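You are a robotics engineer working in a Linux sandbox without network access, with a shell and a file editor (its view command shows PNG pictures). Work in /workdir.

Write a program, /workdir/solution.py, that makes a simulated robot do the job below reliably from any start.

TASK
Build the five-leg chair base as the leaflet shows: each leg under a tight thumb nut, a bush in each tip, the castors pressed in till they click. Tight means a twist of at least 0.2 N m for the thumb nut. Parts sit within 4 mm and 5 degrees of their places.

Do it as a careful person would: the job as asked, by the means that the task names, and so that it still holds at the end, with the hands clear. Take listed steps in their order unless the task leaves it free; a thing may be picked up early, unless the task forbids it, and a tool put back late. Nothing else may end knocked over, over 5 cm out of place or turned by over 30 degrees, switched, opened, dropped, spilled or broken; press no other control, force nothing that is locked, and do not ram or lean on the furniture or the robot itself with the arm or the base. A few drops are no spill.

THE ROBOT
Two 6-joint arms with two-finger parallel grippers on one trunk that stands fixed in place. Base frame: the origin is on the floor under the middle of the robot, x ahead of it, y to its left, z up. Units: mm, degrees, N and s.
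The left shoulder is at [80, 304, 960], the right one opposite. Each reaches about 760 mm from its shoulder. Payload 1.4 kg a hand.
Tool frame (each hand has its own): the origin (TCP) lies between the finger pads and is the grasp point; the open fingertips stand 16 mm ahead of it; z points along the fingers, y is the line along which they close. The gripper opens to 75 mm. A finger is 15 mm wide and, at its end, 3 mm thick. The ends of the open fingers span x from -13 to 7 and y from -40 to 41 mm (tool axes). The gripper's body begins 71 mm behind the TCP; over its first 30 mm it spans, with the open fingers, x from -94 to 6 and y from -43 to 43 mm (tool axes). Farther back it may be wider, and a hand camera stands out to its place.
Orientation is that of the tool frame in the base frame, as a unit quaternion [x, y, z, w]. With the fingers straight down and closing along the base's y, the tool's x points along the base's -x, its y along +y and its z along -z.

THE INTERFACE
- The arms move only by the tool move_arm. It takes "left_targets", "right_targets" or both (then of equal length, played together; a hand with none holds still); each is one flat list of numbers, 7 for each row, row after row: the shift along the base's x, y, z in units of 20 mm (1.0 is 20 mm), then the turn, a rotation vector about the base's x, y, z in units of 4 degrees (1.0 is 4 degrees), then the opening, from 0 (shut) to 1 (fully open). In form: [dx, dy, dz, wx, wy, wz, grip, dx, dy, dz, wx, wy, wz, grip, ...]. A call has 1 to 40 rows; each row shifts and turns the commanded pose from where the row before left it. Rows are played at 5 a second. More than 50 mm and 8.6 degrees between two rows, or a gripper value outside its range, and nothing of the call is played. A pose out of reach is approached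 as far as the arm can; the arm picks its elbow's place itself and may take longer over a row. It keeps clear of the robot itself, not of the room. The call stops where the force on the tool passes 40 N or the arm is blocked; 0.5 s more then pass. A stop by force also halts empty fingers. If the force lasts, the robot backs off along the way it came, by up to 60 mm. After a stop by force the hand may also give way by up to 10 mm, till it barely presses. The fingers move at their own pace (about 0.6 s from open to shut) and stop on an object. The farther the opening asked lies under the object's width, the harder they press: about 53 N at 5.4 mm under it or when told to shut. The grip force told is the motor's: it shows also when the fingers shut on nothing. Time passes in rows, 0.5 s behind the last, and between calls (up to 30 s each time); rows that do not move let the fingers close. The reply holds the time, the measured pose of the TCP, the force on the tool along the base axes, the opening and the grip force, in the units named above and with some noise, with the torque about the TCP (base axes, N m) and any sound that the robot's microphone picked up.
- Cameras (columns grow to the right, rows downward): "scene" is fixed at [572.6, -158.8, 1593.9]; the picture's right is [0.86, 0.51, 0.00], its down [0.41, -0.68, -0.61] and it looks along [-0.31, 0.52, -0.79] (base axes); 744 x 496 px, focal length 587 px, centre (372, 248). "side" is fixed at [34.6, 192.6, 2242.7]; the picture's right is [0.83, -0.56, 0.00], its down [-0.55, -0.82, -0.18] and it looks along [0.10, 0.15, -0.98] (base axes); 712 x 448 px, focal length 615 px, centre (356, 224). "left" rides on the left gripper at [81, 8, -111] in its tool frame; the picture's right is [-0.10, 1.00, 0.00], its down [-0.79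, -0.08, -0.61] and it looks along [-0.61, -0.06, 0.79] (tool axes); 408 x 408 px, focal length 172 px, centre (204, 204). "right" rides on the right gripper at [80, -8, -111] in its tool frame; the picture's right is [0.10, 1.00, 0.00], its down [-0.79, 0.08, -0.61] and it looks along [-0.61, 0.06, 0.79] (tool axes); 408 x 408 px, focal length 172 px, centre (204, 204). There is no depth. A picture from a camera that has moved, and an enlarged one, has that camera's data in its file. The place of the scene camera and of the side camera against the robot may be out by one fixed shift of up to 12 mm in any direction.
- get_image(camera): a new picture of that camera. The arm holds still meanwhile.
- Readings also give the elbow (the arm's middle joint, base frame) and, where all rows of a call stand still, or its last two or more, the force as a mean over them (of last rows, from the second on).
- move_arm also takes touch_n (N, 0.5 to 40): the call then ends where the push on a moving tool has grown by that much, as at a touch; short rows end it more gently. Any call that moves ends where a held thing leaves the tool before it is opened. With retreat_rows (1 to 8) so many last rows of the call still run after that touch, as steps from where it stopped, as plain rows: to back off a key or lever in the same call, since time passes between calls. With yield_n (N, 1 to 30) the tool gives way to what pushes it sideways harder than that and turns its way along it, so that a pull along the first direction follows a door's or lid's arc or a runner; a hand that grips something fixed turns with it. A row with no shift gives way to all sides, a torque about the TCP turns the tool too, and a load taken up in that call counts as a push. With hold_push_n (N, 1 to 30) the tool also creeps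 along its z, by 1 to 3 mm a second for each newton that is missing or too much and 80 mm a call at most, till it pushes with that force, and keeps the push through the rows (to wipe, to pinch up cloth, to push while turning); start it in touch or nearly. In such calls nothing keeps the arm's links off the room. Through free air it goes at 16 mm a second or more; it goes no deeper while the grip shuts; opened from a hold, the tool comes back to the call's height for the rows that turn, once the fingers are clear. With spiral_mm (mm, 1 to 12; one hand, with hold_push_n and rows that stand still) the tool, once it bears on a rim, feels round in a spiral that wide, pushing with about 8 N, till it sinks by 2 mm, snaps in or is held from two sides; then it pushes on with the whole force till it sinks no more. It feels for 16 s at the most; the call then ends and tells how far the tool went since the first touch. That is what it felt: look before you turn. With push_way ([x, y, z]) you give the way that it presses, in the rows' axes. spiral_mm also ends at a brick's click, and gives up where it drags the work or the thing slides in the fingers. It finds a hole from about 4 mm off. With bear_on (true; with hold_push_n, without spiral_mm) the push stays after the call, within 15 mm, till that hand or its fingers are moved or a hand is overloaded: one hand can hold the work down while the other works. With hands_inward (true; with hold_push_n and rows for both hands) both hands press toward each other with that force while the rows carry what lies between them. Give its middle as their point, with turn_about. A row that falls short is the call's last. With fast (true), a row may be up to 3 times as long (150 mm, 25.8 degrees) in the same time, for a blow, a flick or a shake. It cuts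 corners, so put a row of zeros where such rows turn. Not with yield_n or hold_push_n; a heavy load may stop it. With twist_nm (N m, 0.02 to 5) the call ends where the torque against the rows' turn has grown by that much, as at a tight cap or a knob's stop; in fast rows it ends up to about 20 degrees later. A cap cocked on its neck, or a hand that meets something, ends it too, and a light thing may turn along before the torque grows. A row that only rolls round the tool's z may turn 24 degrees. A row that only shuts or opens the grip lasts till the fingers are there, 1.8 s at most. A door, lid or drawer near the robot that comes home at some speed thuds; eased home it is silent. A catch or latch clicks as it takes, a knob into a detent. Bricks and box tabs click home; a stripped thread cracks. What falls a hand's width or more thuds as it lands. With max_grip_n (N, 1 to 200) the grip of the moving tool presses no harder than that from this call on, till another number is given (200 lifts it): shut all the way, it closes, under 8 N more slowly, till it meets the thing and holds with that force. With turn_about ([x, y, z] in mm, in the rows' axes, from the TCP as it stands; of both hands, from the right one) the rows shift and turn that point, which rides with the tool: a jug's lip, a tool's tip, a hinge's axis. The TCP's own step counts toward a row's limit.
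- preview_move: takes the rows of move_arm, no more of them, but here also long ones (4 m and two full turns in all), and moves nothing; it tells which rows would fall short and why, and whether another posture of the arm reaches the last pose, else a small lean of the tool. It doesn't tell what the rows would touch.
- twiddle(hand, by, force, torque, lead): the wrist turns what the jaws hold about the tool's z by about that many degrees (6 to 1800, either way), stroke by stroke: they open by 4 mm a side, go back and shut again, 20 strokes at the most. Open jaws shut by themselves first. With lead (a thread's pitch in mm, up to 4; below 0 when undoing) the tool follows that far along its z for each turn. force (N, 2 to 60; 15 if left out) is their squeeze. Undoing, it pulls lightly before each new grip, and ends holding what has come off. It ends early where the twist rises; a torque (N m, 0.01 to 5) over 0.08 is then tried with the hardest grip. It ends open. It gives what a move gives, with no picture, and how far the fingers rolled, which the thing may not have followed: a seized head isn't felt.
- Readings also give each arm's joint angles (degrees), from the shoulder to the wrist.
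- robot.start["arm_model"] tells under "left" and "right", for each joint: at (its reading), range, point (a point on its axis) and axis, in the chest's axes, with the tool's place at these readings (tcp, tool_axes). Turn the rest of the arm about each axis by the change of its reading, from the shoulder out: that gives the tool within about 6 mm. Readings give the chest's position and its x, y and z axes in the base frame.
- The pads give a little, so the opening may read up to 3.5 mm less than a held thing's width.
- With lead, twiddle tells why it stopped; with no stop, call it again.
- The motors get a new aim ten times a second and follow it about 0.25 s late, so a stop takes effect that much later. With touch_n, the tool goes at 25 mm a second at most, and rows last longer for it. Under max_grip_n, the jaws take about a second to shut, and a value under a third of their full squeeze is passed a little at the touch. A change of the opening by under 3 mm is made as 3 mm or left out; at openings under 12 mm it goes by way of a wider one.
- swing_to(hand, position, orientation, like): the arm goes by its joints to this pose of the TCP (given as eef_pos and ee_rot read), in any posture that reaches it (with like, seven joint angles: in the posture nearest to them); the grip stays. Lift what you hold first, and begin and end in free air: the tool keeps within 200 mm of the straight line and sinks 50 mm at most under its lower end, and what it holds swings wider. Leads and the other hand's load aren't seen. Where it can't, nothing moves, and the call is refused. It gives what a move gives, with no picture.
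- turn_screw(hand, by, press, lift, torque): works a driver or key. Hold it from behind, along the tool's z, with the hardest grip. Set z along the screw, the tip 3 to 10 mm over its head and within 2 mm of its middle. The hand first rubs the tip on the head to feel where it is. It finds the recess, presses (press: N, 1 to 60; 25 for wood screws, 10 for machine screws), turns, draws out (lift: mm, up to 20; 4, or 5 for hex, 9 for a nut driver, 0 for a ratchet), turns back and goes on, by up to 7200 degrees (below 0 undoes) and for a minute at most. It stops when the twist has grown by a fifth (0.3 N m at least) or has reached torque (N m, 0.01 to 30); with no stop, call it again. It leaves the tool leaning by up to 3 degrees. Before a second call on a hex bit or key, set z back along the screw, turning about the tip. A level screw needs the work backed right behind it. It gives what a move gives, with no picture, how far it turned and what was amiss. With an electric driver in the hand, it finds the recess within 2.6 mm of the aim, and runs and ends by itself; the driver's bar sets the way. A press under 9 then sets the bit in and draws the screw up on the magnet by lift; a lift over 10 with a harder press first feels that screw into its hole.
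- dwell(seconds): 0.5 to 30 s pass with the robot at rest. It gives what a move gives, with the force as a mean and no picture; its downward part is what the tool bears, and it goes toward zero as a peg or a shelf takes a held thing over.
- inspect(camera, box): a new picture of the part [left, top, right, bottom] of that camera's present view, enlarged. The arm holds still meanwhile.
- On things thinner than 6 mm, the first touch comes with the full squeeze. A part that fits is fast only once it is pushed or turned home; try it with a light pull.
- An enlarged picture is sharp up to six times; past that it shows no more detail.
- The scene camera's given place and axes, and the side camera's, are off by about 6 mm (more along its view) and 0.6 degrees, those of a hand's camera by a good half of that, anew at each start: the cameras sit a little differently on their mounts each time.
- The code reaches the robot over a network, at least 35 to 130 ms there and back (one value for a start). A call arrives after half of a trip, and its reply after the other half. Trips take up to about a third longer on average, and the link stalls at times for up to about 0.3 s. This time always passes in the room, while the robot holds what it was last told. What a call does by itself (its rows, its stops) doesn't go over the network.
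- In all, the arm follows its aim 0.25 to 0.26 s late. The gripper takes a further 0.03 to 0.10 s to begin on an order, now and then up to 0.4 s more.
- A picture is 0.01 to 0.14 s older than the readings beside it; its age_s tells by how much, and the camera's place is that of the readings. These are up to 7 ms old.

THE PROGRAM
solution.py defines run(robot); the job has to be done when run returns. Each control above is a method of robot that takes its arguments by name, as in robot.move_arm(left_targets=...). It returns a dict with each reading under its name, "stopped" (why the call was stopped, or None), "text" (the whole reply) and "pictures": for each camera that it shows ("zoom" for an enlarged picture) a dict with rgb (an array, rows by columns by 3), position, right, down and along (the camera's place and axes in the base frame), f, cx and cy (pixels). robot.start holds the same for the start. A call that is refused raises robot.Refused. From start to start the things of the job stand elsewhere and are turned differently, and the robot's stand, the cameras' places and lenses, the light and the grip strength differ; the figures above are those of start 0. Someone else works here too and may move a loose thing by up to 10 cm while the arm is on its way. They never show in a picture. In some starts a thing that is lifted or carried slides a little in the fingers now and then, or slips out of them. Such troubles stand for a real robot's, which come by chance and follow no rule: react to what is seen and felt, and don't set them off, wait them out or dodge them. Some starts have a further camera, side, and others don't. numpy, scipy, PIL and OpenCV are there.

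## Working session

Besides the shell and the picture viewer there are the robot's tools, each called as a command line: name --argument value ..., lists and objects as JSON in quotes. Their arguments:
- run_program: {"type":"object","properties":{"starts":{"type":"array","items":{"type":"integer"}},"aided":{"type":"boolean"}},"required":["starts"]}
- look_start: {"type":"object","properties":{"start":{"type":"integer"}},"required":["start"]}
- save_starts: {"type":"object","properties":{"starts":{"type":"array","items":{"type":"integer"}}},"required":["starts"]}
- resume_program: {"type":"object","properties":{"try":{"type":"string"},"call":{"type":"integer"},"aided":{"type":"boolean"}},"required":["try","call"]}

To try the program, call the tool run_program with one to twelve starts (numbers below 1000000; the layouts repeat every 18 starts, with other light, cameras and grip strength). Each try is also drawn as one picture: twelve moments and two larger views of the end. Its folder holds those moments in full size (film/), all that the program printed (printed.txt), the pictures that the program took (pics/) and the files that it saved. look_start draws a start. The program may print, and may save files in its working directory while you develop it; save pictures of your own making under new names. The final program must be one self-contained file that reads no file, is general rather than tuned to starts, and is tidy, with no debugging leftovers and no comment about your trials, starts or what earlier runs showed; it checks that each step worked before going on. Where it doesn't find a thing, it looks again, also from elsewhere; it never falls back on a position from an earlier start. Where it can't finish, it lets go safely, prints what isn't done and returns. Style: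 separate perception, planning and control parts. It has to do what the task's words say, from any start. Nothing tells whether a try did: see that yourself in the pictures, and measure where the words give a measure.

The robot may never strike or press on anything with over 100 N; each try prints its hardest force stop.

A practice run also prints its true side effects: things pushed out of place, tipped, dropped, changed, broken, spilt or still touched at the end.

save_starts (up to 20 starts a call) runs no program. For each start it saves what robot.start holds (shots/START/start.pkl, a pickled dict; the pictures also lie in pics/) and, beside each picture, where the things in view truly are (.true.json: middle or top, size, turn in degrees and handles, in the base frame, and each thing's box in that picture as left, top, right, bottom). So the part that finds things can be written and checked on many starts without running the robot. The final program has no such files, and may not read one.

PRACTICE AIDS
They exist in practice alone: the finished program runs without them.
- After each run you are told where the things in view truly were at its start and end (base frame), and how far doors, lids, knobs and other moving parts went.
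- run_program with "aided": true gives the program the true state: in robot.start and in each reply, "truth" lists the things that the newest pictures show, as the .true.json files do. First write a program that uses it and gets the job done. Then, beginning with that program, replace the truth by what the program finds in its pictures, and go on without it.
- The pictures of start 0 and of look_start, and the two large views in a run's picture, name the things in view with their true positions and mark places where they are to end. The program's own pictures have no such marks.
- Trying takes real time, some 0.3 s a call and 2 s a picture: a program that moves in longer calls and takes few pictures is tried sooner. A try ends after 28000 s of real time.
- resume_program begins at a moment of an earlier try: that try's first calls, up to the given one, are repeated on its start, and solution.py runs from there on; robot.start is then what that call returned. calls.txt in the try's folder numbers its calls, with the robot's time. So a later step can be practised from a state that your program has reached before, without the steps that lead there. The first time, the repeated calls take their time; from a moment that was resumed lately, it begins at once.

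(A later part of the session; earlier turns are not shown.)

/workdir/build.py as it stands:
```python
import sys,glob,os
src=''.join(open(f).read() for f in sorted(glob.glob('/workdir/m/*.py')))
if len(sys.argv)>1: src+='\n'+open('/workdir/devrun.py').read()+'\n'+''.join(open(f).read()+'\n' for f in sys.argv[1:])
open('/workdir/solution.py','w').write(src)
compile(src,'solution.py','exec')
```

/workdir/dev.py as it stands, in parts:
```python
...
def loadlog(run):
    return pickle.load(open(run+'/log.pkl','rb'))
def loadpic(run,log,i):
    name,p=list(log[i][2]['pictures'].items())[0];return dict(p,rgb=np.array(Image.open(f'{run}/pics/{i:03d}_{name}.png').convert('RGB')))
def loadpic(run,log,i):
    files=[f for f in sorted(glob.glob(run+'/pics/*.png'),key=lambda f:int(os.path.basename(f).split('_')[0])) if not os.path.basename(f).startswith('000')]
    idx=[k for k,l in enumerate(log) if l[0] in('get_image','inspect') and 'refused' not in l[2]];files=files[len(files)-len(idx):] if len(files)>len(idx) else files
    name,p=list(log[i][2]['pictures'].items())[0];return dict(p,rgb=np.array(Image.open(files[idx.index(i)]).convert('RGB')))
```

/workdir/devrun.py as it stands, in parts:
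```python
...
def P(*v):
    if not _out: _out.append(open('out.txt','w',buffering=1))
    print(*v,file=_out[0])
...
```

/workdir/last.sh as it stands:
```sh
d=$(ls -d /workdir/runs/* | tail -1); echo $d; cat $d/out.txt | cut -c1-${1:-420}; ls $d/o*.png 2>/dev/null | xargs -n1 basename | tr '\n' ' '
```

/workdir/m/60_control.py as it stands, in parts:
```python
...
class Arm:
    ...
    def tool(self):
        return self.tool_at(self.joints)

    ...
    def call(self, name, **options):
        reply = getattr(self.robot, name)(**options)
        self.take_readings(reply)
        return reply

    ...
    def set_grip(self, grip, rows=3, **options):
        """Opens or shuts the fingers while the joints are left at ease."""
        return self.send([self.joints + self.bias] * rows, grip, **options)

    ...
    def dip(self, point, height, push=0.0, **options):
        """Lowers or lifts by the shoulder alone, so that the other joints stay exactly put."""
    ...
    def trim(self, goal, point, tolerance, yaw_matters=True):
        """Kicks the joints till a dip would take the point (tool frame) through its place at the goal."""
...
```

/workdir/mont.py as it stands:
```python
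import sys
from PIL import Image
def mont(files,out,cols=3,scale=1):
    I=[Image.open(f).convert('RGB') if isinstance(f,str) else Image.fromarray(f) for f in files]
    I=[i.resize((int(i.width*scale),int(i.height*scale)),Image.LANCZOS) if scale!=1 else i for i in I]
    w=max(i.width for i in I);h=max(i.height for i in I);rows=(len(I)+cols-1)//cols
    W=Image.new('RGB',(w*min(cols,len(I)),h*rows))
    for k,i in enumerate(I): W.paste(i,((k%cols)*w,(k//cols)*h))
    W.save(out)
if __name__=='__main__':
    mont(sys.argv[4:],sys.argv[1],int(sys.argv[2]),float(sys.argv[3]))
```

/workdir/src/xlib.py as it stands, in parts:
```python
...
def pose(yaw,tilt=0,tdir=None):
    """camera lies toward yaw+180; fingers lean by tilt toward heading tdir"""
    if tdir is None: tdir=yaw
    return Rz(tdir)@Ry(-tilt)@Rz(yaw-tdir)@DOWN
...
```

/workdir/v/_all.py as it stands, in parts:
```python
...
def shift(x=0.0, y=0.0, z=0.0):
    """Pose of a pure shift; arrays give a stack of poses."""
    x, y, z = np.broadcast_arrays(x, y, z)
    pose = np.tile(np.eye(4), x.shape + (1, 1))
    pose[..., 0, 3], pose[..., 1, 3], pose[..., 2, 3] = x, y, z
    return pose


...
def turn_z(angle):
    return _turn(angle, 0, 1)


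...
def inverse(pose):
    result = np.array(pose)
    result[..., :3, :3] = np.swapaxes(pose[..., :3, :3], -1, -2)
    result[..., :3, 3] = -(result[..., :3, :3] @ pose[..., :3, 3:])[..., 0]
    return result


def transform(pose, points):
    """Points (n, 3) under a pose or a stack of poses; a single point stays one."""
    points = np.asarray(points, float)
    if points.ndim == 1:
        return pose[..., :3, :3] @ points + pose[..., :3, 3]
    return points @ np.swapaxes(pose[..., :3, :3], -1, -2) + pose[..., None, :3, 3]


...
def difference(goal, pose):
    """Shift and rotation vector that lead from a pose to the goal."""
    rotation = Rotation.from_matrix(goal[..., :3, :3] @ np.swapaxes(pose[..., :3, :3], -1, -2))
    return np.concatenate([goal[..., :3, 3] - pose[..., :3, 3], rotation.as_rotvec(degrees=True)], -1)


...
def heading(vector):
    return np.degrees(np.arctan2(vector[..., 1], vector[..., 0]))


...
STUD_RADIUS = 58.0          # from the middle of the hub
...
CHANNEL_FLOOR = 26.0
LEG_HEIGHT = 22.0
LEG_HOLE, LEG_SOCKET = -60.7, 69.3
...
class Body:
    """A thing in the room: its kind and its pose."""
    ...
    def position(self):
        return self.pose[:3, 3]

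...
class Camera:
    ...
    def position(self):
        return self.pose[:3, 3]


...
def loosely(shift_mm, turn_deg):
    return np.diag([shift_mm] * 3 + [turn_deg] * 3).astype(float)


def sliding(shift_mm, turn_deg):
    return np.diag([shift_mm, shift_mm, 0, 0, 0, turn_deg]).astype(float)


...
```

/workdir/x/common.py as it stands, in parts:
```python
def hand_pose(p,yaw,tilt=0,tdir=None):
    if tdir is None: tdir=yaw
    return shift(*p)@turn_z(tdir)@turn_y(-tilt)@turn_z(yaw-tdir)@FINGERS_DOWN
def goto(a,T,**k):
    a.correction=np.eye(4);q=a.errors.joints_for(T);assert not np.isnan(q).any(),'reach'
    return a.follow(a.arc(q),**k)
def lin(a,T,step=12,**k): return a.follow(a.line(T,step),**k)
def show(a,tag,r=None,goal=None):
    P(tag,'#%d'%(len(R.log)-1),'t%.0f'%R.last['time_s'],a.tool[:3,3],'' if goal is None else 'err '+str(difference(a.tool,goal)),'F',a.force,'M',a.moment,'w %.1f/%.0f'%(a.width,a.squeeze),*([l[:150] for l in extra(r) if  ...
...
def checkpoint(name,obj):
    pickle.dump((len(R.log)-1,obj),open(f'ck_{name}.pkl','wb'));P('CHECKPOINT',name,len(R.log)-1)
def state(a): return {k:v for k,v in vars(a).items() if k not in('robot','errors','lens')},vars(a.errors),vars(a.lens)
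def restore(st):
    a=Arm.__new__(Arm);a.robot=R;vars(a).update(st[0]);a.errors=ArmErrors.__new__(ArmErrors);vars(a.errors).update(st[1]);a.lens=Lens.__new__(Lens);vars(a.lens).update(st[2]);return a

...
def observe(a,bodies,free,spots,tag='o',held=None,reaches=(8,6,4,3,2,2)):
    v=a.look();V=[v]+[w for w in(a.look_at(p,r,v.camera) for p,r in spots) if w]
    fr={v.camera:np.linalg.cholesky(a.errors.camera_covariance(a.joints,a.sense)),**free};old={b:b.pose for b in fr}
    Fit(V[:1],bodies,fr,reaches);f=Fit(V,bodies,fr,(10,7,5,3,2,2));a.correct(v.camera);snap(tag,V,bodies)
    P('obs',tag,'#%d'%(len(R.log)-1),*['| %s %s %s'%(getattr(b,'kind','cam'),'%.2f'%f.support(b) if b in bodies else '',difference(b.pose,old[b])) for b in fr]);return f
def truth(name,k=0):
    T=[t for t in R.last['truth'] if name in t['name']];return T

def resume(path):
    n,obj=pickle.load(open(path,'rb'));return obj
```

```bash
cd /workdir; sh last.sh 230 | grep -v -e '^cal' -e fing -e '^obs h'
```

```text
/workdir/runs/014_start4
[13.72  1.29 -2.93  0.46 -0.55  0.04 -0.35 -0.24  0.4   2.89 -1.22  2.03 -2.37 -5.14 -1.56 -0.24 -0.09  0.45  0.03  0.49]
obs pick #20 | cam  [ 0.26  0.34 -0.64 -0.81  0.06  0.3 ] | leg 0.98 [-0.23 -0.07  0.    0.    0.   -0.1 ]
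at leg #21 t46 [345.29 565.33 770.6 ] err [ 0.48 -0.6  -0.4  -0.15  0.15 -0.01] F [0.2 0.3 1.9] M [-0.11  0.03  0.03] w 46.1/0
shut #22 t47 [345.66 565.14 771.2 ] err [ 0.85 -0.79  0.2  -0.14  0.11 -0.05] F [-1.9 -1.8 -0.3] M [ 0.04 -0.06 -0.02] w 24.7/57
lift #23 t49 [344.35 564.91 856.29]  F [ 0.5  0.3 -5.3] M [ 0.06 -0.06 -0.04] w 24.7/57
CHECKPOINT a 24
=== OFF (0, 0)
   off [ 3.22 -1.96 49.28] [-0.11 -3.36 -0.41]
hover #28 t56 [403.11 201.34 835.61] err [-0.99  1.07  0.24 -0.03 -0.27 -0.07] F [-9.3  2.1 -2. ] M [ 0.   -0.12  0.02] w 24.7/57
   off [ 0.5   0.57 38.45] [-0.01 -0.72  0.02]
   kick [ 0.    0.    0.   -0.17 -0.12  0.  ] [ 0.05  0.   -0.27  0.03  0.03  0.  ]
   kick [ 0.    0.    0.   -0.03 -0.11  0.  ] [-0.07 -0.   -0.03 -0.31 -0.1  -0.01]
   kick [ 0.    0.    0.    0.21 -0.08  0.  ] [ 0.    0.01  0.01  0.1  -0.01  0.  ]
   kick [ 0.    0.    0.    0.13 -0.16  0.  ] [ 0.11 -0.   -0.03  0.27 -0.02  0.03]
   off [ 1.37 -0.12 38.92] [-0.38 -0.61  0.01]
   kick [ 0.    0.    0.   -0.1  -0.07  0.  ] [-0.    0.01 -0.01 -0.11 -0.1   0.  ]
dip #38 t65 [403.03 200.18 823.68]  F [-5.6  2.   0.3] M [-0.06 -0.01  0.03] w 24.7/57
obs dip #40 | cam  [ 0.25 -0.08  0.38 -0.02 -0.19  0.02] | hub 0.96 [-0.06  0.04  0.    0.    0.   -0.01] | leg 0.99 [ 0.69 -0.03  0.27  0.11 -0.52  0.03]
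   off [-0.45  0.22 26.56] [-0.01  0.23  0.03]
=== OFF (0, 0.8)
   off [-0.29  1.91 47.74] [ 0.33  0.22 -0.19]
hover #45 t70 [404.83 201.01 835.23] err [ 0.7   0.42 -0.28  0.06  0.01 -0.19] F [ 0.6 -0.1  2.7] M [ 0.06  0.03 -0.06] w 24.7/57
   off [ 0.75  1.53 37.5 ] [ 0.35  0.   -0.2 ]
   kick [ 0.    0.    0.   -0.23 -0.26  0.  ] [-0.12 -0.09  0.05 -0.44 -0.28 -0.  ]
   kick [ 0.07  0.    0.    0.08 -0.08  0.  ] [-0.04  0.01 -0.03  0.08 -0.03  0.02]
   kick [ 0.    0.    0.    0.15 -0.18  0.  ] [ 0.    0.02 -0.01  0.35 -0.1  -0.03]
   kick [ 0.    0.    0.   -0.1  -0.09  0.  ] [-0.04 -0.01 -0.    0.02 -0.19 -0.07]
   kick [ 0.    0.    0.   -0.12  0.    0.  ] [ 0.03  0.01 -0.03 -0.04  0.04  0.06]
   kick [ 0.    0.    0.   -0.07  0.    0.  ] [-0.07  0.03  0.   -0.31 -0.01 -0.06]
   kick [ 0.    0.    0.    0.15 -0.09  0.  ] [ 0.   -0.    0.01  0.03 -0.01  0.  ]
   kick [ 0.    0.    0.    0.12 -0.08  0.  ] [-0.03  0.   -0.02  0.07 -0.09 -0.01]
   kick [ 0.    0.    0.    0.1  -0.05  0.  ] [ 0.04 -0.02 -0.    0.11 -0.02  0.01]
   off [ 1.08 -1.16 37.34] [-0.46  0.02 -0.11]
   kick [ 0.    0.    0.   -0.05  0.31  0.  ] [ 0.01 -0.02  0.01 -0.08  0.6   0.  ]
   kick [0.   0.   0.   0.08 0.07 0.  ] [ 0.06  0.02 -0.02  0.08  0.09  0.07]
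   kick [0.   0.   0.   0.04 0.1  0.  ] [0.06 0.   0.01 0.1  0.11 0.01]
   kick [ 0.    0.    0.   -0.05  0.1   0.  ] [-0.1   0.01  0.01  0.    0.1  -0.1 ]
   kick [ 0.    0.    0.   -0.06 -0.16  0.  ] [-0.04 -0.   -0.01 -0.1  -0.22  0.01]
   kick [ 0.    0.    0.    0.   -0.18  0.  ] [ 0.02 -0.04  0.    0.02 -0.21  0.  ]
dip #65 t90 [403.33 200.43 824.99]  F [-2.4  0.2  0.9] M [0.   0.02 0.  ] w 24.7/57
obs dip #67 | cam  [ 0.24  0.13  0.64 -0.03 -0.1   0.08] | hub 0.97 [-0.1  -0.06  0.    0.    0.    0.02] | leg 0.98 [ 0.49  0.11  0.5  -0.03 -0.43  0.13]
   off [-0.51  0.67 27.74] [ 0.15  0.64 -0.07]
=== OFF (-1.2, 0)
   off [-0.03  0.4  45.33] [-0.14  0.42  0.11]
hover #72 t95 [403.57 200.56 834.79] err [ 0.72  0.92 -0.7   0.1  -0.07  0.07] F [0.5 0.7 1.2] M [-0.05  0.06 -0.07] w 24.7/57
   off [-0.31  1.85 38.62] [ 0.22 -0.2   0.11]
   kick [ 0.15  0.    0.   -0.29 -0.22  0.  ] [-0.09 -0.08 -0.01 -0.31 -0.32 -0.1 ]
   kick [ 0.12  0.    0.   -0.04 -0.11  0.  ] [ 0.1   0.   -0.01 -0.01  0.   -0.  ]
   kick [ 0.13  0.    0.   -0.03 -0.11  0.  ] [-0.02  0.    0.01  0.01 -0.2  -0.01]
   kick [ 0.    0.    0.    0.   -0.21  0.  ] [ 0.02 -0.    0.02  0.01 -0.29  0.  ]
   off [ 0.37 -2.54 38.41] [-0.47 -0.31 -0.07]
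   kick [-0.11  0.    0.    0.    0.29  0.  ] [ 0.06  0.01 -0.    0.    0.3   0.09]
   kick [-0.13  0.    0.    0.    0.2   0.  ] [ 0.02 -0.04  0.01  0.03  0.2   0.  ]
   kick [-0.13  0.    0.   -0.03  0.06  0.  ] [-0.08  0.   -0.01 -0.01 -0.   -0.02]
   kick [-0.14  0.    0.    0.    0.06  0.  ] [-0.04  0.02  0.02  0.    0.1  -0.06]
   kick [0.   0.   0.   0.04 0.28 0.  ] [-0.03 -0.02 -0.02  0.01  0.28  0.  ]
dip #86 t108 [402.85 198.82 823.94]  F [-2.5  1.1  0.7] M [-0.03  0.04  0.03] w 24.7/57
obs dip #88 | cam  [ 0.63  0.88 -0.21  0.16 -0.11  0.19] | hub 0.98 [ 0.01 -0.23  0.    0.    0.    0.03] | leg 0.97 [ 0.92  1.4  -0.32  0.08 -0.4   0.21]
   off [-0.52  0.64 26.06] [ 0.43  0.3  -0.05]
=== OFF (0, -1.6)
   off [-1.12 -1.53 46.36] [0.36 0.28 0.05]
hover #93 t113 [404.15 197.97 834.64] err [ 0.01 -0.17 -0.88  0.16  0.41  0.12] F [-0.5  0.3  1.6] M [0.03 0.03 0.01] w 24.7/57
   off [-0.65 -2.25 37.47] [0.3  0.51 0.04]
   kick [-0.12  0.    0.   -0.44 -0.05 -0.13] [-0.1  -0.06  0.15 -0.7  -0.08 -0.02]
   kick [0.   0.   0.   0.12 0.09 0.  ] [-0.04  0.   -0.01 -0.    0.11  0.01]
   kick [0.   0.   0.   0.13 0.   0.  ] [-0.08  0.01  0.    0.1  -0.02 -0.09]
   kick [ 0.    0.    0.    0.07 -0.1   0.  ] [-0.08  0.   -0.   -0.01 -0.1  -0.02]
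   kick [ 0.    0.    0.    0.08 -0.22  0.  ] [-0.01  0.02 -0.    0.08 -0.19  0.02]
   kick [ 0.    0.    0.    0.03 -0.08  0.  ] [ 0.02 -0.01 -0.01  0.   -0.01  0.01]
   off [ 1.71 -1.93 36.51] [-0.13  0.11  0.24]
   kick [ 0.    0.    0.    0.13 -0.04  0.  ] [ 0.05 -0.02  0.03  0.34 -0.11  0.  ]
   kick [ 0.    0.    0.   -0.17  0.14  0.  ] [ 0.06 -0.   -0.03 -0.01  0.11 -0.01]
   kick [ 0.    0.    0.   -0.14  0.22  0.  ] [-0.02  0.01 -0.   -0.21  0.28 -0.01]
dip #107 t126 [403.23 198.07 824.26]  F [-5.4  1.5  0.4] M [-0.03 -0.01 -0.01] w 24.7/57
obs dip #109 | cam  [ 0.29  0.7   0.09  0.15 -0.18  0.15] | hub 0.97 [-0.13 -0.04  0.    0.    0.    0.02] | leg 0.98 [ 0.77  1.03  0.28 -0.38 -0.14  0.15]
   off [-0.45 -0.42 26.22] [-0.04  1.22  0.22]
=== OFF (2, 0)
   off [ 0.79  0.25 44.73] [0.18 0.34 0.08]
hover #114 t131 [405.15 200.91 834.7 ] err [-0.8   1.14 -0.75 -0.03 -0.01  0.22] F [ 0.1 -1.2  2. ] M [0.07 0.01 0.06] w 24.7/57
   off [ 0.87  0.2  38.15] [0.18 0.01 0.03]
   kick [ 0.    0.    0.   -0.48 -0.09  0.  ] [-0.02 -0.14  0.   -0.27  0.01  0.07]
   kick [ 0.    0.    0.   -0.27 -0.09  0.  ] [ 0.01  0.02 -0.   -0.03 -0.21  0.  ]
   kick [-0.05  0.    0.   -0.25  0.    0.  ] [-0.13 -0.02 -0.04 -0.11  0.01  0.02]
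   kick [ 0.    0.    0.   -0.12  0.16  0.  ] [-0.08  0.02  0.03 -0.2   0.01 -0.02]
   off [ 4.03  0.42 37.85] [-0.35 -0.78  0.32]
   kick [ 0.    0.    0.    0.07 -0.24  0.  ] [ 0.06  0.01  0.02  0.12 -0.21  0.01]
dip #124 t140 [406.   200.04 830.21]  F [-3.2  0.8  3.9] M [-0.03 -0.13  0.02] w 24.7/57
obs dip #126 | cam  [-0.03  0.15  0.98 -0.04 -0.07 -0.05] | hub 0.98 [-0.06  0.13  0.    0.    0.   -0.05] | leg 0.98 [ 0.19  0.06  1.08  0.16 -0.1  -0.08]
   off [ 2.14  0.12 33.82] [-0.25 -0.08  0.33]
=== OFF (0, 0)
   off [-0.4   2.13 47.18] [0.24 0.28 0.33]
hover #131 t145 [403.72 201.34 834.62] err [-0.26  1.53 -0.82  0.12  0.16  0.1 ] F [0.2 0.4 1.4] M [ 0.08 -0.01  0.07] w 24.7/58
   off [-0.76  2.01 36.92] [0.23 0.08 0.19]
   kick [ 0.14  0.    0.   -0.41 -0.16  0.  ] [ 0.04 -0.13 -0.01 -0.68 -0.18  0.  ]
   kick [0.1  0.   0.   0.13 0.   0.  ] [-0.09  0.01  0.    0.18  0.   -0.02]
   kick [ 0.    0.    0.    0.04 -0.21  0.  ] [-0.06 -0.    0.    0.1  -0.1   0.01]
   kick [ 0.    0.    0.   -0.05 -0.23  0.  ] [-0.05 -0.02  0.03  0.03 -0.39 -0.02]
   kick [ 0.    0.    0.   -0.11  0.    0.  ] [ 0.06  0.01 -0.03 -0.14 -0.01  0.02]
   kick [0.   0.   0.   0.   0.12 0.  ] [0.05 0.01 0.01 0.02 0.11 0.  ]
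   kick [ 0.    0.    0.   -0.03  0.18  0.  ] [ 0.01 -0.01 -0.02 -0.1   0.1   0.  ]
   kick [0.   0.   0.   0.06 0.17 0.  ] [-0.01 -0.   -0.    0.    0.11  0.08]
   kick [0.   0.   0.   0.06 0.06 0.  ] [ 0.05  0.01 -0.01  0.08  0.25 -0.01]
   off [ 1.46 -1.14 36.64] [-0.1  -0.33 -0.05]
   kick [0.   0.   0.   0.12 0.18 0.  ] [-0.01 -0.01  0.03  0.23  0.22 -0.08]
   kick [ 0.    0.    0.   -0.06  0.    0.  ] [-0.   -0.03  0.   -0.08  0.01  0.08]
dip #147 t160 [403.48 200.42 823.83]  F [-4.   0.8  0.3] M [-0.05 -0.01  0.  ] w 24.7/57
obs dip #149 | cam  [ 0.01 -0.02  0.63 -0.04 -0.1   0.07] | hub 0.98 [0.   0.01 0.   0.   0.   0.01] | leg 0.99 [ 0.24 -0.06  0.49 -0.03 -0.41  0.1 ]
   off [-0.51  0.52 26.77] [ 0.47  0.34 -0.06]
down #150 t163 [404.68 200.4  797.55] err [0.61 0.37 1.96 0.07 0.19 0.14] F [ 3.2 -1.   4.4] M [0.16 0.17 0.05] w 24.7/57
obs down #151 | cam  [-0.61 -0.01  0.24 -0.01  0.17 -0.02] | hub 0.94 [-0.14  0.12  0.    0.    0.    0.01] | leg 0.90 [ 0.01 -0.06  3.55  0.13  0.94 -0.19]
off [ 0.68  0.19  3.58  0.2   1.13 -0.06]
obs done #155 | cam  [ 0.34 -0.72 -0.82 -0.09 -0.22  0.02] | hub 0.97 [ 0.32 -0.37  0.    0.    0.    0.01] | leg 0.90 [ 0.39  0.62  3.3   1.52 -2.66  0.15]
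off [ 0.07  1.    3.3   1.52 -2.66  0.14]
CHECKPOINT b 155
{'name': 'base leg', 'centre': [384.0, 200.0, 786.0], 'size': [168.0, 28.0, 22.0], 'yaw': -180.0, 'tilt': 0, 'foot_top_z': [775.0, 797.0]} [{'name': 'base hub', 'centre': [490.0, 200.0, 779.0], 'size': [394.0, 375.0, 60.0], 'yaw':
 [1.24 2.21 1.27 0.64 0.66 0.9 ]]
o020_pick.png o027_high.png o030_hover.png o036_hover.png o040_dip.png o044_high.png o047_hover.png o058_hover.png o067_dip.png o071_high.png o074_hover.png o080_hover.png o088_dip.png o092_high.png o095_hover.png o103_hover.png o109_dip.png o113_high.png o116_hover.png o122_hover.png o126_dip.png o130_high.png o133_hover.png o144_hover.png o149_dip.png o151_down.png o155_done.png 
```

```bash
cd /workdir; python3 - <<'E'
from dev import *
log=loadlog('runs/014_start4')
for i in range(131,147):
    n,k,r=log[i]
    if n=='move_arm': print(i,r['left_eef_pos'],r['left_ee_rot'],r['left_joint angles'],r['chest position'])
    else: print(i,[p['position'] for p in r['pictures'].values()],[p['along'].tolist() for p in r['pictures'].values()])
v=[loadpic('runs/014_start4',log,i)['rgb'] for i in(155,)]
im=np.array(Image.open('runs/014_start4/o155_done.png'))
mont([cv2.resize(im[:,408:],None,fx=2,fy=2,interpolation=cv2.INTER_CUBIC),cv2.resize((255*(v[0]/255)**.6).astype(np.uint8),None,fx=2,fy=2,interpolation=cv2.INTER_CUBIC)],'v/a.png',2)
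E
```

```text
131 [403.3, 196.5, 833.7] [0.021, 1.0, 0.0, -0.009] [15.1, 35.7, 0.0, 91.6, 53.6, 89.8, 12.7] [0.2, -0.1, 960.0]
132 [array([325.9, 209.8, 946.7])] [[0.5921, -0.0863, -0.8013]]
133 [array([325.9, 209.7, 946.7])] [[0.5921, -0.0863, -0.8013]]
134 [406.2, 194.9, 834.0] [0.021, 1.0, -0.003, -0.003] [15.2, 35.6, 0.0, 91.6, 52.9, 89.6, 12.7] [0.2, -0.1, 960.0]
135 [405.6, 195.7, 834.1] [0.021, 1.0, -0.003, -0.004] [15.1, 35.6, 0.0, 91.6, 53.1, 89.6, 12.7] [0.2, -0.1, 960.0]
136 [405.2, 195.9, 834.2] [0.02, 1.0, -0.003, -0.005] [15.0, 35.6, 0.0, 91.6, 53.2, 89.5, 12.7] [0.2, -0.1, 960.0]
137 [404.7, 195.2, 834.3] [0.02, 1.0, -0.007, -0.006] [15.0, 35.6, 0.0, 91.6, 53.2, 89.1, 12.7] [0.2, -0.1, 960.0]
138 [405.3, 194.6, 834.2] [0.02, 1.0, -0.007, -0.004] [15.0, 35.6, 0.0, 91.6, 53.1, 89.1, 12.7] [0.2, -0.1, 960.0]
139 [405.1, 194.7, 834.1] [0.02, 1.0, -0.006, -0.005] [15.1, 35.6, 0.0, 91.6, 53.1, 89.2, 12.7] [0.2, -0.1, 960.0]
140 [405.7, 194.8, 834.1] [0.02, 1.0, -0.005, -0.004] [15.1, 35.6, 0.0, 91.6, 53.0, 89.3, 12.7] [0.2, -0.1, 960.0]
141 [405.8, 195.1, 834.1] [0.02, 1.0, -0.004, -0.004] [15.1, 35.6, 0.0, 91.6, 53.0, 89.4, 12.8] [0.2, -0.1, 960.0]
142 [405.6, 195.6, 834.1] [0.021, 1.0, -0.003, -0.004] [15.1, 35.6, 0.0, 91.6, 53.1, 89.7, 12.8] [0.2, -0.1, 960.0]
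143 [array([326.9, 209. , 946. ])] [[0.6, -0.0901, -0.7949]]
144 [array([326.9, 209. , 946. ])] [[0.6001, -0.0902, -0.7949]]
145 [404.7, 196.6, 834.2] [0.021, 1.0, 0.0, -0.005] [15.1, 35.6, 0.0, 91.6, 53.3, 89.9, 12.7] [0.2, -0.1, 960.0]
146 [405.1, 196.5, 834.3] [0.021, 1.0, 0.0, -0.004] [15.1, 35.6, 0.0, 91.6, 53.2, 89.9, 12.8] [0.2, -0.1, 960.0]
```

View /workdir/v/a.png

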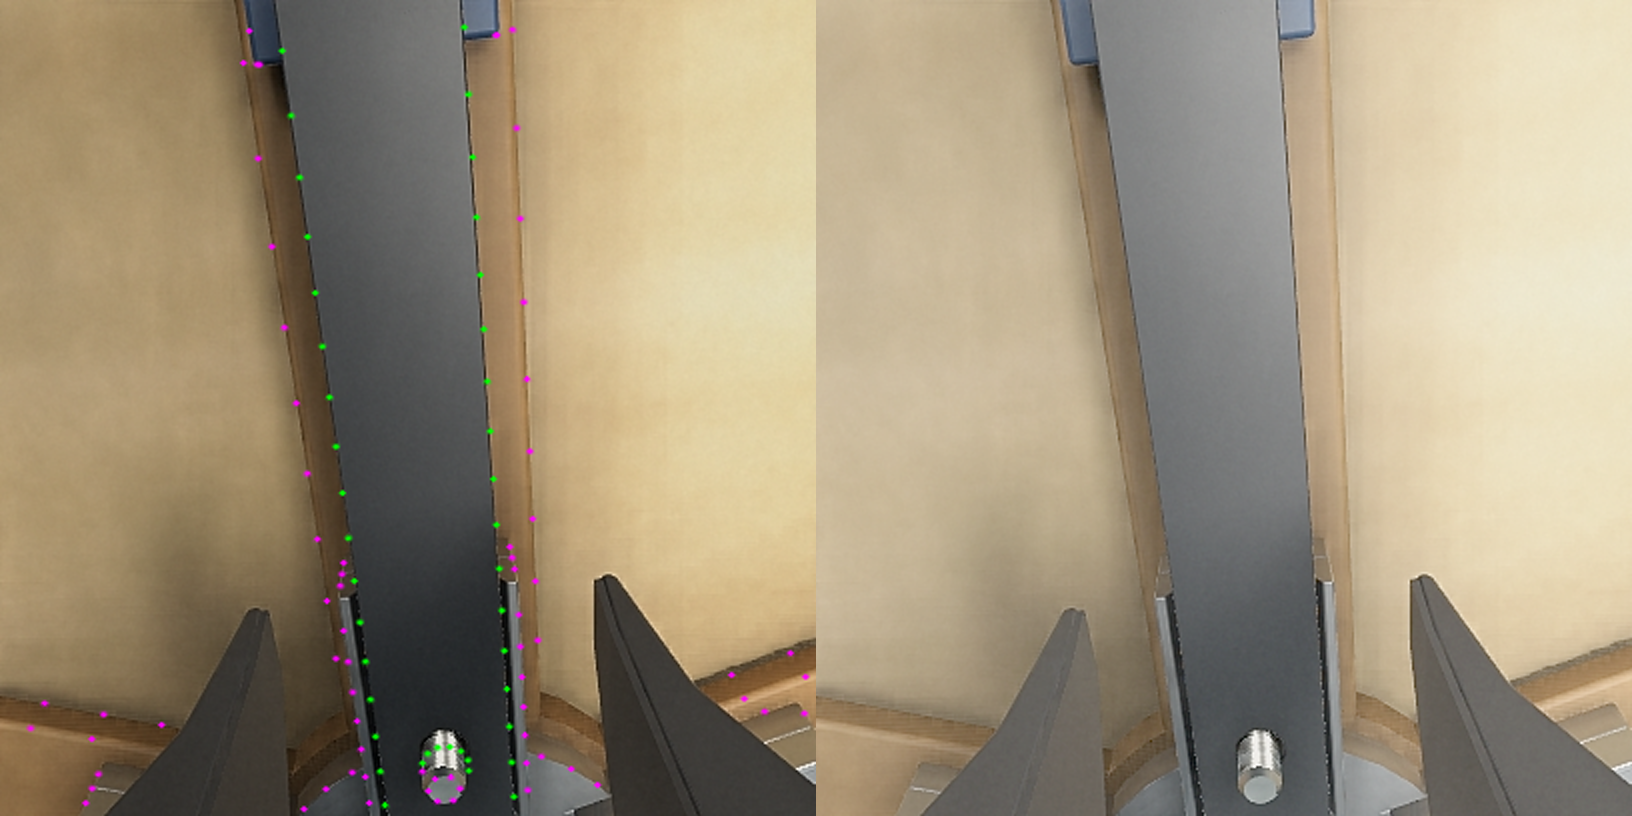

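```bash
cd /workdir; cat >> x/common.py <<'E'
VERB=0
def insert(L,B,part,goal,point,entry,free,spots,yaw=True,off=(0,0),hover=4,depth=5,tol=.5):
    """goal(): seated pose of the part; entry: height above the seat at which it meets the rim"""
    grasp=inverse(L.tool)@part.pose
    def see(tag):
        nonlocal grasp
        part.pose=L.tool@grasp;observe(L,B,free(),spots(),tag);grasp=inverse(L.tool)@part.pose
        P('   off',transform(part.pose,point)-transform(goal(),point),difference(part.pose,goal())[3:],'in hand',grasp[:3,3],grasp[:3,2])
    T=lambda h:shift(off[0],off[1],h)@goal()@inverse(grasp)
    lin(L,T(entry+14),8);see('high')
    lin(L,T(entry+hover),4);show(L,'hover',None,T(entry+hover))
    for k in range(4):
        see('hover');n=len(R.log);ok=L.trim(T(entry),transform(grasp,point),tol,yaw)
        if len(R.log)==n: break
    L.dip(transform(grasp,point),transform(goal(),point)[2]+entry-depth,push=2);show(L,'dip');see('dip')
    return grasp
def load(path):
    sl,sr,poses=resume(path)[:3];L,Rt=restore(sl),restore(sr)
    kinds=['board','hub']+['leg']*5+['nut','bush','castor']
    return L,Rt,[Body(k,p) for k,p in zip(kinds,poses)]
def yawof(T): return heading(-T[:3,0])
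E
cat > x/e4.py <<'E'
def main(R):
    L,Rt,B=load('/workdir/runs/014_start4/ck_b.pkl');board,hub,leg=B[:3];leg.pose=hub.pose@shift(STUD_RADIUS-LEG_HOLE,0,CHANNEL_FLOOR)
    nut=Body('nut',shift(325,-50,749));B.append(nut)
    T=hand_pose(nut.position+[0,0,19.5],-53);lin(L,shift(z=40)@L.tool);goto(L,shift(z=70)@T,grip=44);lin(L,shift(z=25)@T)
    observe(L,B,{nut:sliding(3,0)},[(nut.position,25)],'pick');T=hand_pose(nut.position+[0,0,19.5],-53)
    r=lin(L,T,5);show(L,'at nut',r,T)
    r=L.set_grip(0);show(L,'shut',r,T)
    grasp=inverse(L.tool)@nut.pose
    r=lin(L,shift(z=100)@T);show(L,'lift',r)
    seat=lambda:hub.pose@shift(STUD_RADIUS,0,CHANNEL_FLOOR+LEG_HEIGHT)
    goal=lambda:shift(*seat()[:3,3])@turn_z(40)
    goto(L,shift(z=50)@goal()@inverse(grasp));nut.pose=L.tool@grasp;show(L,'over')
    grasp=insert(L,B,nut,goal,[0,0,0],12,lambda:{hub:sliding(2,1),nut:loosely(1.5,1.5)},lambda:[(nut.position,30)],yaw=False)
    checkpoint('c',(state(L),state(Rt),[b.pose for b in B]))
    for k in range(3):
        r=L.call('twiddle',hand='left',by=360,force=15,torque=.25,lead=1.25);show(L,'twiddle',r);P(r['text'].split('\n')[-1],[k for k in r.keys() if not k.startswith(('left','right'))])
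        nut.pose=shift(*seat()[:2,3],nut.position[2]-1);observe(L,B,{hub:sliding(3,2),nut:np.diag([1,1,2,1,1,0.])},[(nut.position,30)],'tw');P('nut',nut.position-seat()[:3,3],truth('nut')[0],truth('hub'))
E
python3 build.py x/common.py x/e4.py; tail -3 runs/014_start4/calls.txt
```

```text
153 166.4 s move_arm
154 166.4 s get_image
155 166.5 s inspect
```

resume_program --try "014_start4" --call 155 --aided true

```text
start 4: the program ran to its end; ended at 299 s after 55 calls; force stops 0; side effects: star nut is still touched; picture: runs/015_start4/film.png
truly, at the start (base frame, mm): base hub middle [490.0, 200.0, 779.0], turned -90.0 degrees; base leg middle [345.0, 544.0, 760.0], turned -90.0 degrees; castor bush middle [325.0, -110.0, 760.0], turned -90.0 degrees; base leg middle [409.0, 544.0, 760.0], turned -90.0 degrees; castor bush middle [374.0, -96.0, 760.0], turned 12.0 degrees; base leg middle [473.0, 544.0, 760.0], turned -90.0 degrees; castor bush middle [483.0, -130.0, 760.0], turned -59.0 degrees; base leg middle [537.0, 544.0, 760.0], turned -90.0 degrees; castor bush middle [548.0, -25.0, 760.0], turned 98.0 degrees; base leg middle [601.0, 544.0, 760.0], turned -90.0 degrees; castor bush middle [636.0, -29.0, 760.0], turned 71.0 degrees; thumb nut middle [325.0, -50.0, 757.0], turned -90.0 degrees; braked castor middle [340.0, -180.0, 788.0], turned 0.0 degrees; thumb nut middle [379.0, -38.0, 757.0], turned 83.0 degrees; braked castor middle [447.0, -213.0, 777.0], turned 40.0 degrees; thumb nut middle [477.0, -50.0, 757.0], turned -90.0 degrees
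truly, at the end (base frame, mm): base hub middle [490.0, 200.0, 779.0], turned -90.0 degrees; base leg middle [385.0, 200.0, 786.0], turned 180.0 degrees; castor bush middle [325.0, -110.0, 760.0], turned -90.0 degrees; base leg middle [409.0, 544.0, 760.0], turned -90.0 degrees; castor bush middle [374.0, -96.0, 760.0], turned 12.0 degrees; base leg middle [473.0, 544.0, 760.0], turned -90.0 degrees; castor bush middle [483.0, -130.0, 760.0], turned -59.0 degrees; base leg middle [537.0, 544.0, 760.0], turned -90.0 degrees; castor bush middle [548.0, -25.0, 760.0], turned 98.0 degrees; base leg middle [601.0, 544.0, 760.0], turned -90.0 degrees; castor bush middle [636.0, -29.0, 760.0], turned 71.0 degrees; thumb nut middle [445.0, 200.0, 812.0], turned 165.0 degrees; braked castor middle [340.0, -180.0, 788.0], turned 0.0 degrees; thumb nut middle [379.0, -38.0, 757.0], turned 83.0 degrees; braked castor middle [444.0, -215.0, 773.0], turned 45.0 degrees; thumb nut middle [477.0, -50.0, 757.0], turned -90.0 degrees
```

```bash
cd /workdir; sh last.sh 520
```

```text
/workdir/runs/015_start4
obs pick #5 | cam  [ 0.03  1.02  0.14  0.21 -0.01 -0.04] | nut 0.93 [ 0.16 -0.88  0.    0.    0.    0.  ]
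at nut #6 t175 [325.69 -50.11 769.55] err [0.53 0.77 1.05 0.04 0.15 0.4 ] F [0.7 0.6 1.7] M [ 0.07 -0.01 -0.06] w 44.6/0
shut #7 t176 [326.46 -49.23 769.76] err [1.29 1.65 1.26 0.02 0.12 0.52] F [ 0.5  0.1 -0.2] M [-0.03 -0.03  0.  ] w 25.6/56
lift #8 t179 [325.5  -48.08 865.71]  F [-1.3  0.8 -3.9] M [-0.08 -0.02  0.06] w 25.6/57
over #9 t182 [445.99 206.13 865.83]  F [10.4 -2.4 -0.2] M [ 0.    0.08 -0.06] w 25.6/57
obs high #12 | cam  [-0.62  0.17 -0.01  0.09  0.12  0.11] | hub 0.93 [-0.01 -0.12  0.    0.    0.    0.08] | nut 0.95 [-2.24  3.01  2.65  0.84  2.06 -0.02]
   off [-0.97  4.2  30.1 ] [0.61 1.8  0.21] in hand [ 1.33  0.14 17.9 ] [-0.03 -0.01 -1.  ]
hover #13 t186 [444.4  199.78 829.77] err [-0.95  0.45 -1.16  0.06  0.13  0.06] F [ 9.8 -1.6 -1.3] M [ 0.09  0.06 -0.07] w 25.6/57
obs hover #15 | cam  [ 0.67 -0.05 -0.59 -0.02  0.06 -0.07] | hub 0.95 [ 0.51 -0.18  0.    0.    0.   -0.04] | nut 0.94 [ 1.23 -0.44 -0.35 -1.55 -4.24  0.01]
   off [-0.28  0.16 14.49] [-1.5  -4.1   0.07] in hand [ 0.55  0.05 17.6 ] [ 0.04  0.   -1.  ]
obs hover #27 | cam  [-0.63  0.36  0.58  0.16 -0.17 -0.02] | hub 0.91 [-0.04  0.16  0.    0.    0.    0.04] | nut 0.96 [-0.05  0.66  0.52  0.16 -0.35  0.02]
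   off [ 7.76 -1.82 30.99] [-1.19 -5.16 -0.45] in hand [ 0.36  0.06 17.85] [ 0.05  0.   -1.  ]
obs hover #38 | cam  [ 0.89 -0.37  0.47 -0.28  0.03 -0.06] | hub 0.93 [ 0.08  0.29  0.    0.    0.   -0.09] | nut 0.99 [ 0.94 -1.25 -0.32 -0.3   1.03 -0.03]
   off [10.13 -4.34 39.28] [-1.77 -3.97 -0.47] in hand [ 0.23 -0.08 18.72] [ 0.03  0.01 -1.  ]
obs hover #41 | cam  [ 0.18 -0.19  0.02  0.27 -0.02 -0.03] | hub 0.93 [ 0.19 -0.38  0.    0.    0.   -0.01] | nut 0.97 [ 0.21  0.33 -0.01  0.06 -0.05  0.  ]
   off [ 9.6  -2.39 39.48] [-1.35 -3.92 -0.44] in hand [ 0.22 -0.12 18.67] [ 0.03  0.01 -1.  ]
dip #44 t216 [445.4  199.86 823.48]  F [-4.8  1.3  3.1] M [ 0.15 -0.1   0.02] w 25.4/56
obs dip #46 | cam  [-0.18 -0.33 -0.14 -0.13 -0.07  0.04] | hub 0.97 [-0.4  -0.1   0.    0.    0.    0.07] | nut 0.93 [ 0.31 -0.55  0.1  -0.49 -2.02  0.01]
   off [-0.26  0.13  7.93] [-0.79 -1.51 -0.37] in hand [-0.07 -0.02 18.55] [ 0.07  0.01 -1.  ]
CHECKPOINT c 46
twiddle #47 t246 [448.99 205.33 815.16]  F [ 6.5 -2.1 -0.2] M [-0.04 -0.13  0.12] w 26.1/16 fingers rolled: 119.0 strokes: 5 stopped: the arm has no room for the strokes
stopped: the arm has no room for the strokes ['stopped', 'text', 'time_s', 'chest position', 'chest axes', 'fingers rolled', 'strokes', 'truth', 'pictures']
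obs tw #49 | cam  [-1.17  3.03 -1.01  0.05 -0.02  0.45] | hub 0.93 [-0.94  0.91  0.    0.    0.    0.29] | nut 0.97 [-1.39 -0.02 -1.05  0.34 -0.54 -0.  ]
nut [-0.46 -0.64  5.87] {'name': 'thumb nut', 'centre': [445.0, 200.0, 812.0], 'size': [27.0, 27.0, 16.0], 'yaw': -163.0, 'tilt': 0, 'foot_top_z': [804.0, 820.0]} [{'name': 'base hub', 'centre': [490.0, 200.0, 779.0], 'size': [394.0, 375.0, 60.0], 'yaw': -90.0, 'tilt': 0, 'foot_top_z': [749.0, 809.0]}]
twiddle #50 t296 [468.73 226.49 817.13]  F [-2.5  0.6  1.1] M [ 0.06 -0.03 -0.03] w 0.0/31 fingers rolled: 2.0 strokes: 2 stopped: the grip shut on nothing
stopped: the grip shut on nothing ['stopped', 'text', 'time_s', 'chest position', 'chest axes', 'fingers rolled', 'strokes', 'truth', 'pictures']
obs tw #52 | cam  [ 0.59 -0.73  0.68 -0.2  -0.19 -0.09] | hub 0.89 [ 0.29  0.13  0.    0.    0.   -0.01] | nut 0.00 [0. 0. 0. 0. 0. 0.]
nut [-0.29 -0.15  4.87] {'name': 'thumb nut', 'centre': [445.0, 200.0, 812.0], 'size': [27.0, 27.0, 16.0], 'yaw': 165.0, 'tilt': 0, 'foot_top_z': [804.0, 820.0]} [{'name': 'base hub', 'centre': [490.0, 200.0, 779.0], 'size': [394.0, 375.0, 60.0], 'yaw': -90.0, 'tilt': 0, 'foot_top_z': [749.0, 809.0]}]
twiddle #53 t299 [469.63 225.35 817.77]  F [-3.   1.2  1.4] M [ 0.04 -0.02 -0.02] w 0.0/31 fingers rolled: 0.0 strokes: 0 stopped: the jaws are shut, and hold nothing
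stopped: the jaws are shut, and hold nothing ['stopped', 'text', 'time_s', 'chest position', 'chest axes', 'fingers rolled', 'strokes', 'truth', 'pictures']
obs tw #55 | cam  [ 0.03 -0.1  -0.01  0.07 -0.   -0.02] | hub 0.90 [-0.05 -0.    0.    0.    0.   -0.  ] | nut 0.00 [0. 0. 0. 0. 0. 0.]
nut [ 0.05 -0.    3.87] {'name': 'thumb nut', 'centre': [445.0, 200.0, 812.0], 'size': [27.0, 27.0, 16.0], 'yaw': 165.0, 'tilt': 0, 'foot_top_z': [804.0, 820.0]} [{'name': 'base hub', 'centre': [490.0, 200.0, 779.0], 'size': [394.0, 375.0, 60.0], 'yaw': -90.0, 'tilt': 0, 'foot_top_z': [749.0, 809.0]}]
o005_pick.png o012_high.png o015_hover.png o027_hover.png o038_hover.png o041_hover.png o046_dip.png o049_tw.png o052_tw.png o055_tw.png 
```

```bash
cd /workdir; d=runs/015_start4; python3 - <<'E'
from dev import *
d='runs/015_start4/'
I=[cv2.resize(np.array(Image.open(d+f))[:,408:],None,fx=1.3,fy=1.3,interpolation=cv2.INTER_CUBIC) for f in['o005_pick.png','o012_high.png','o015_hover.png','o046_dip.png','o049_tw.png']]+[np.array(Image.open(d+'o046_dip.png'))[:,:408]]
mont(I,'v/a.png',3)
E
```

```text
(no output)
```

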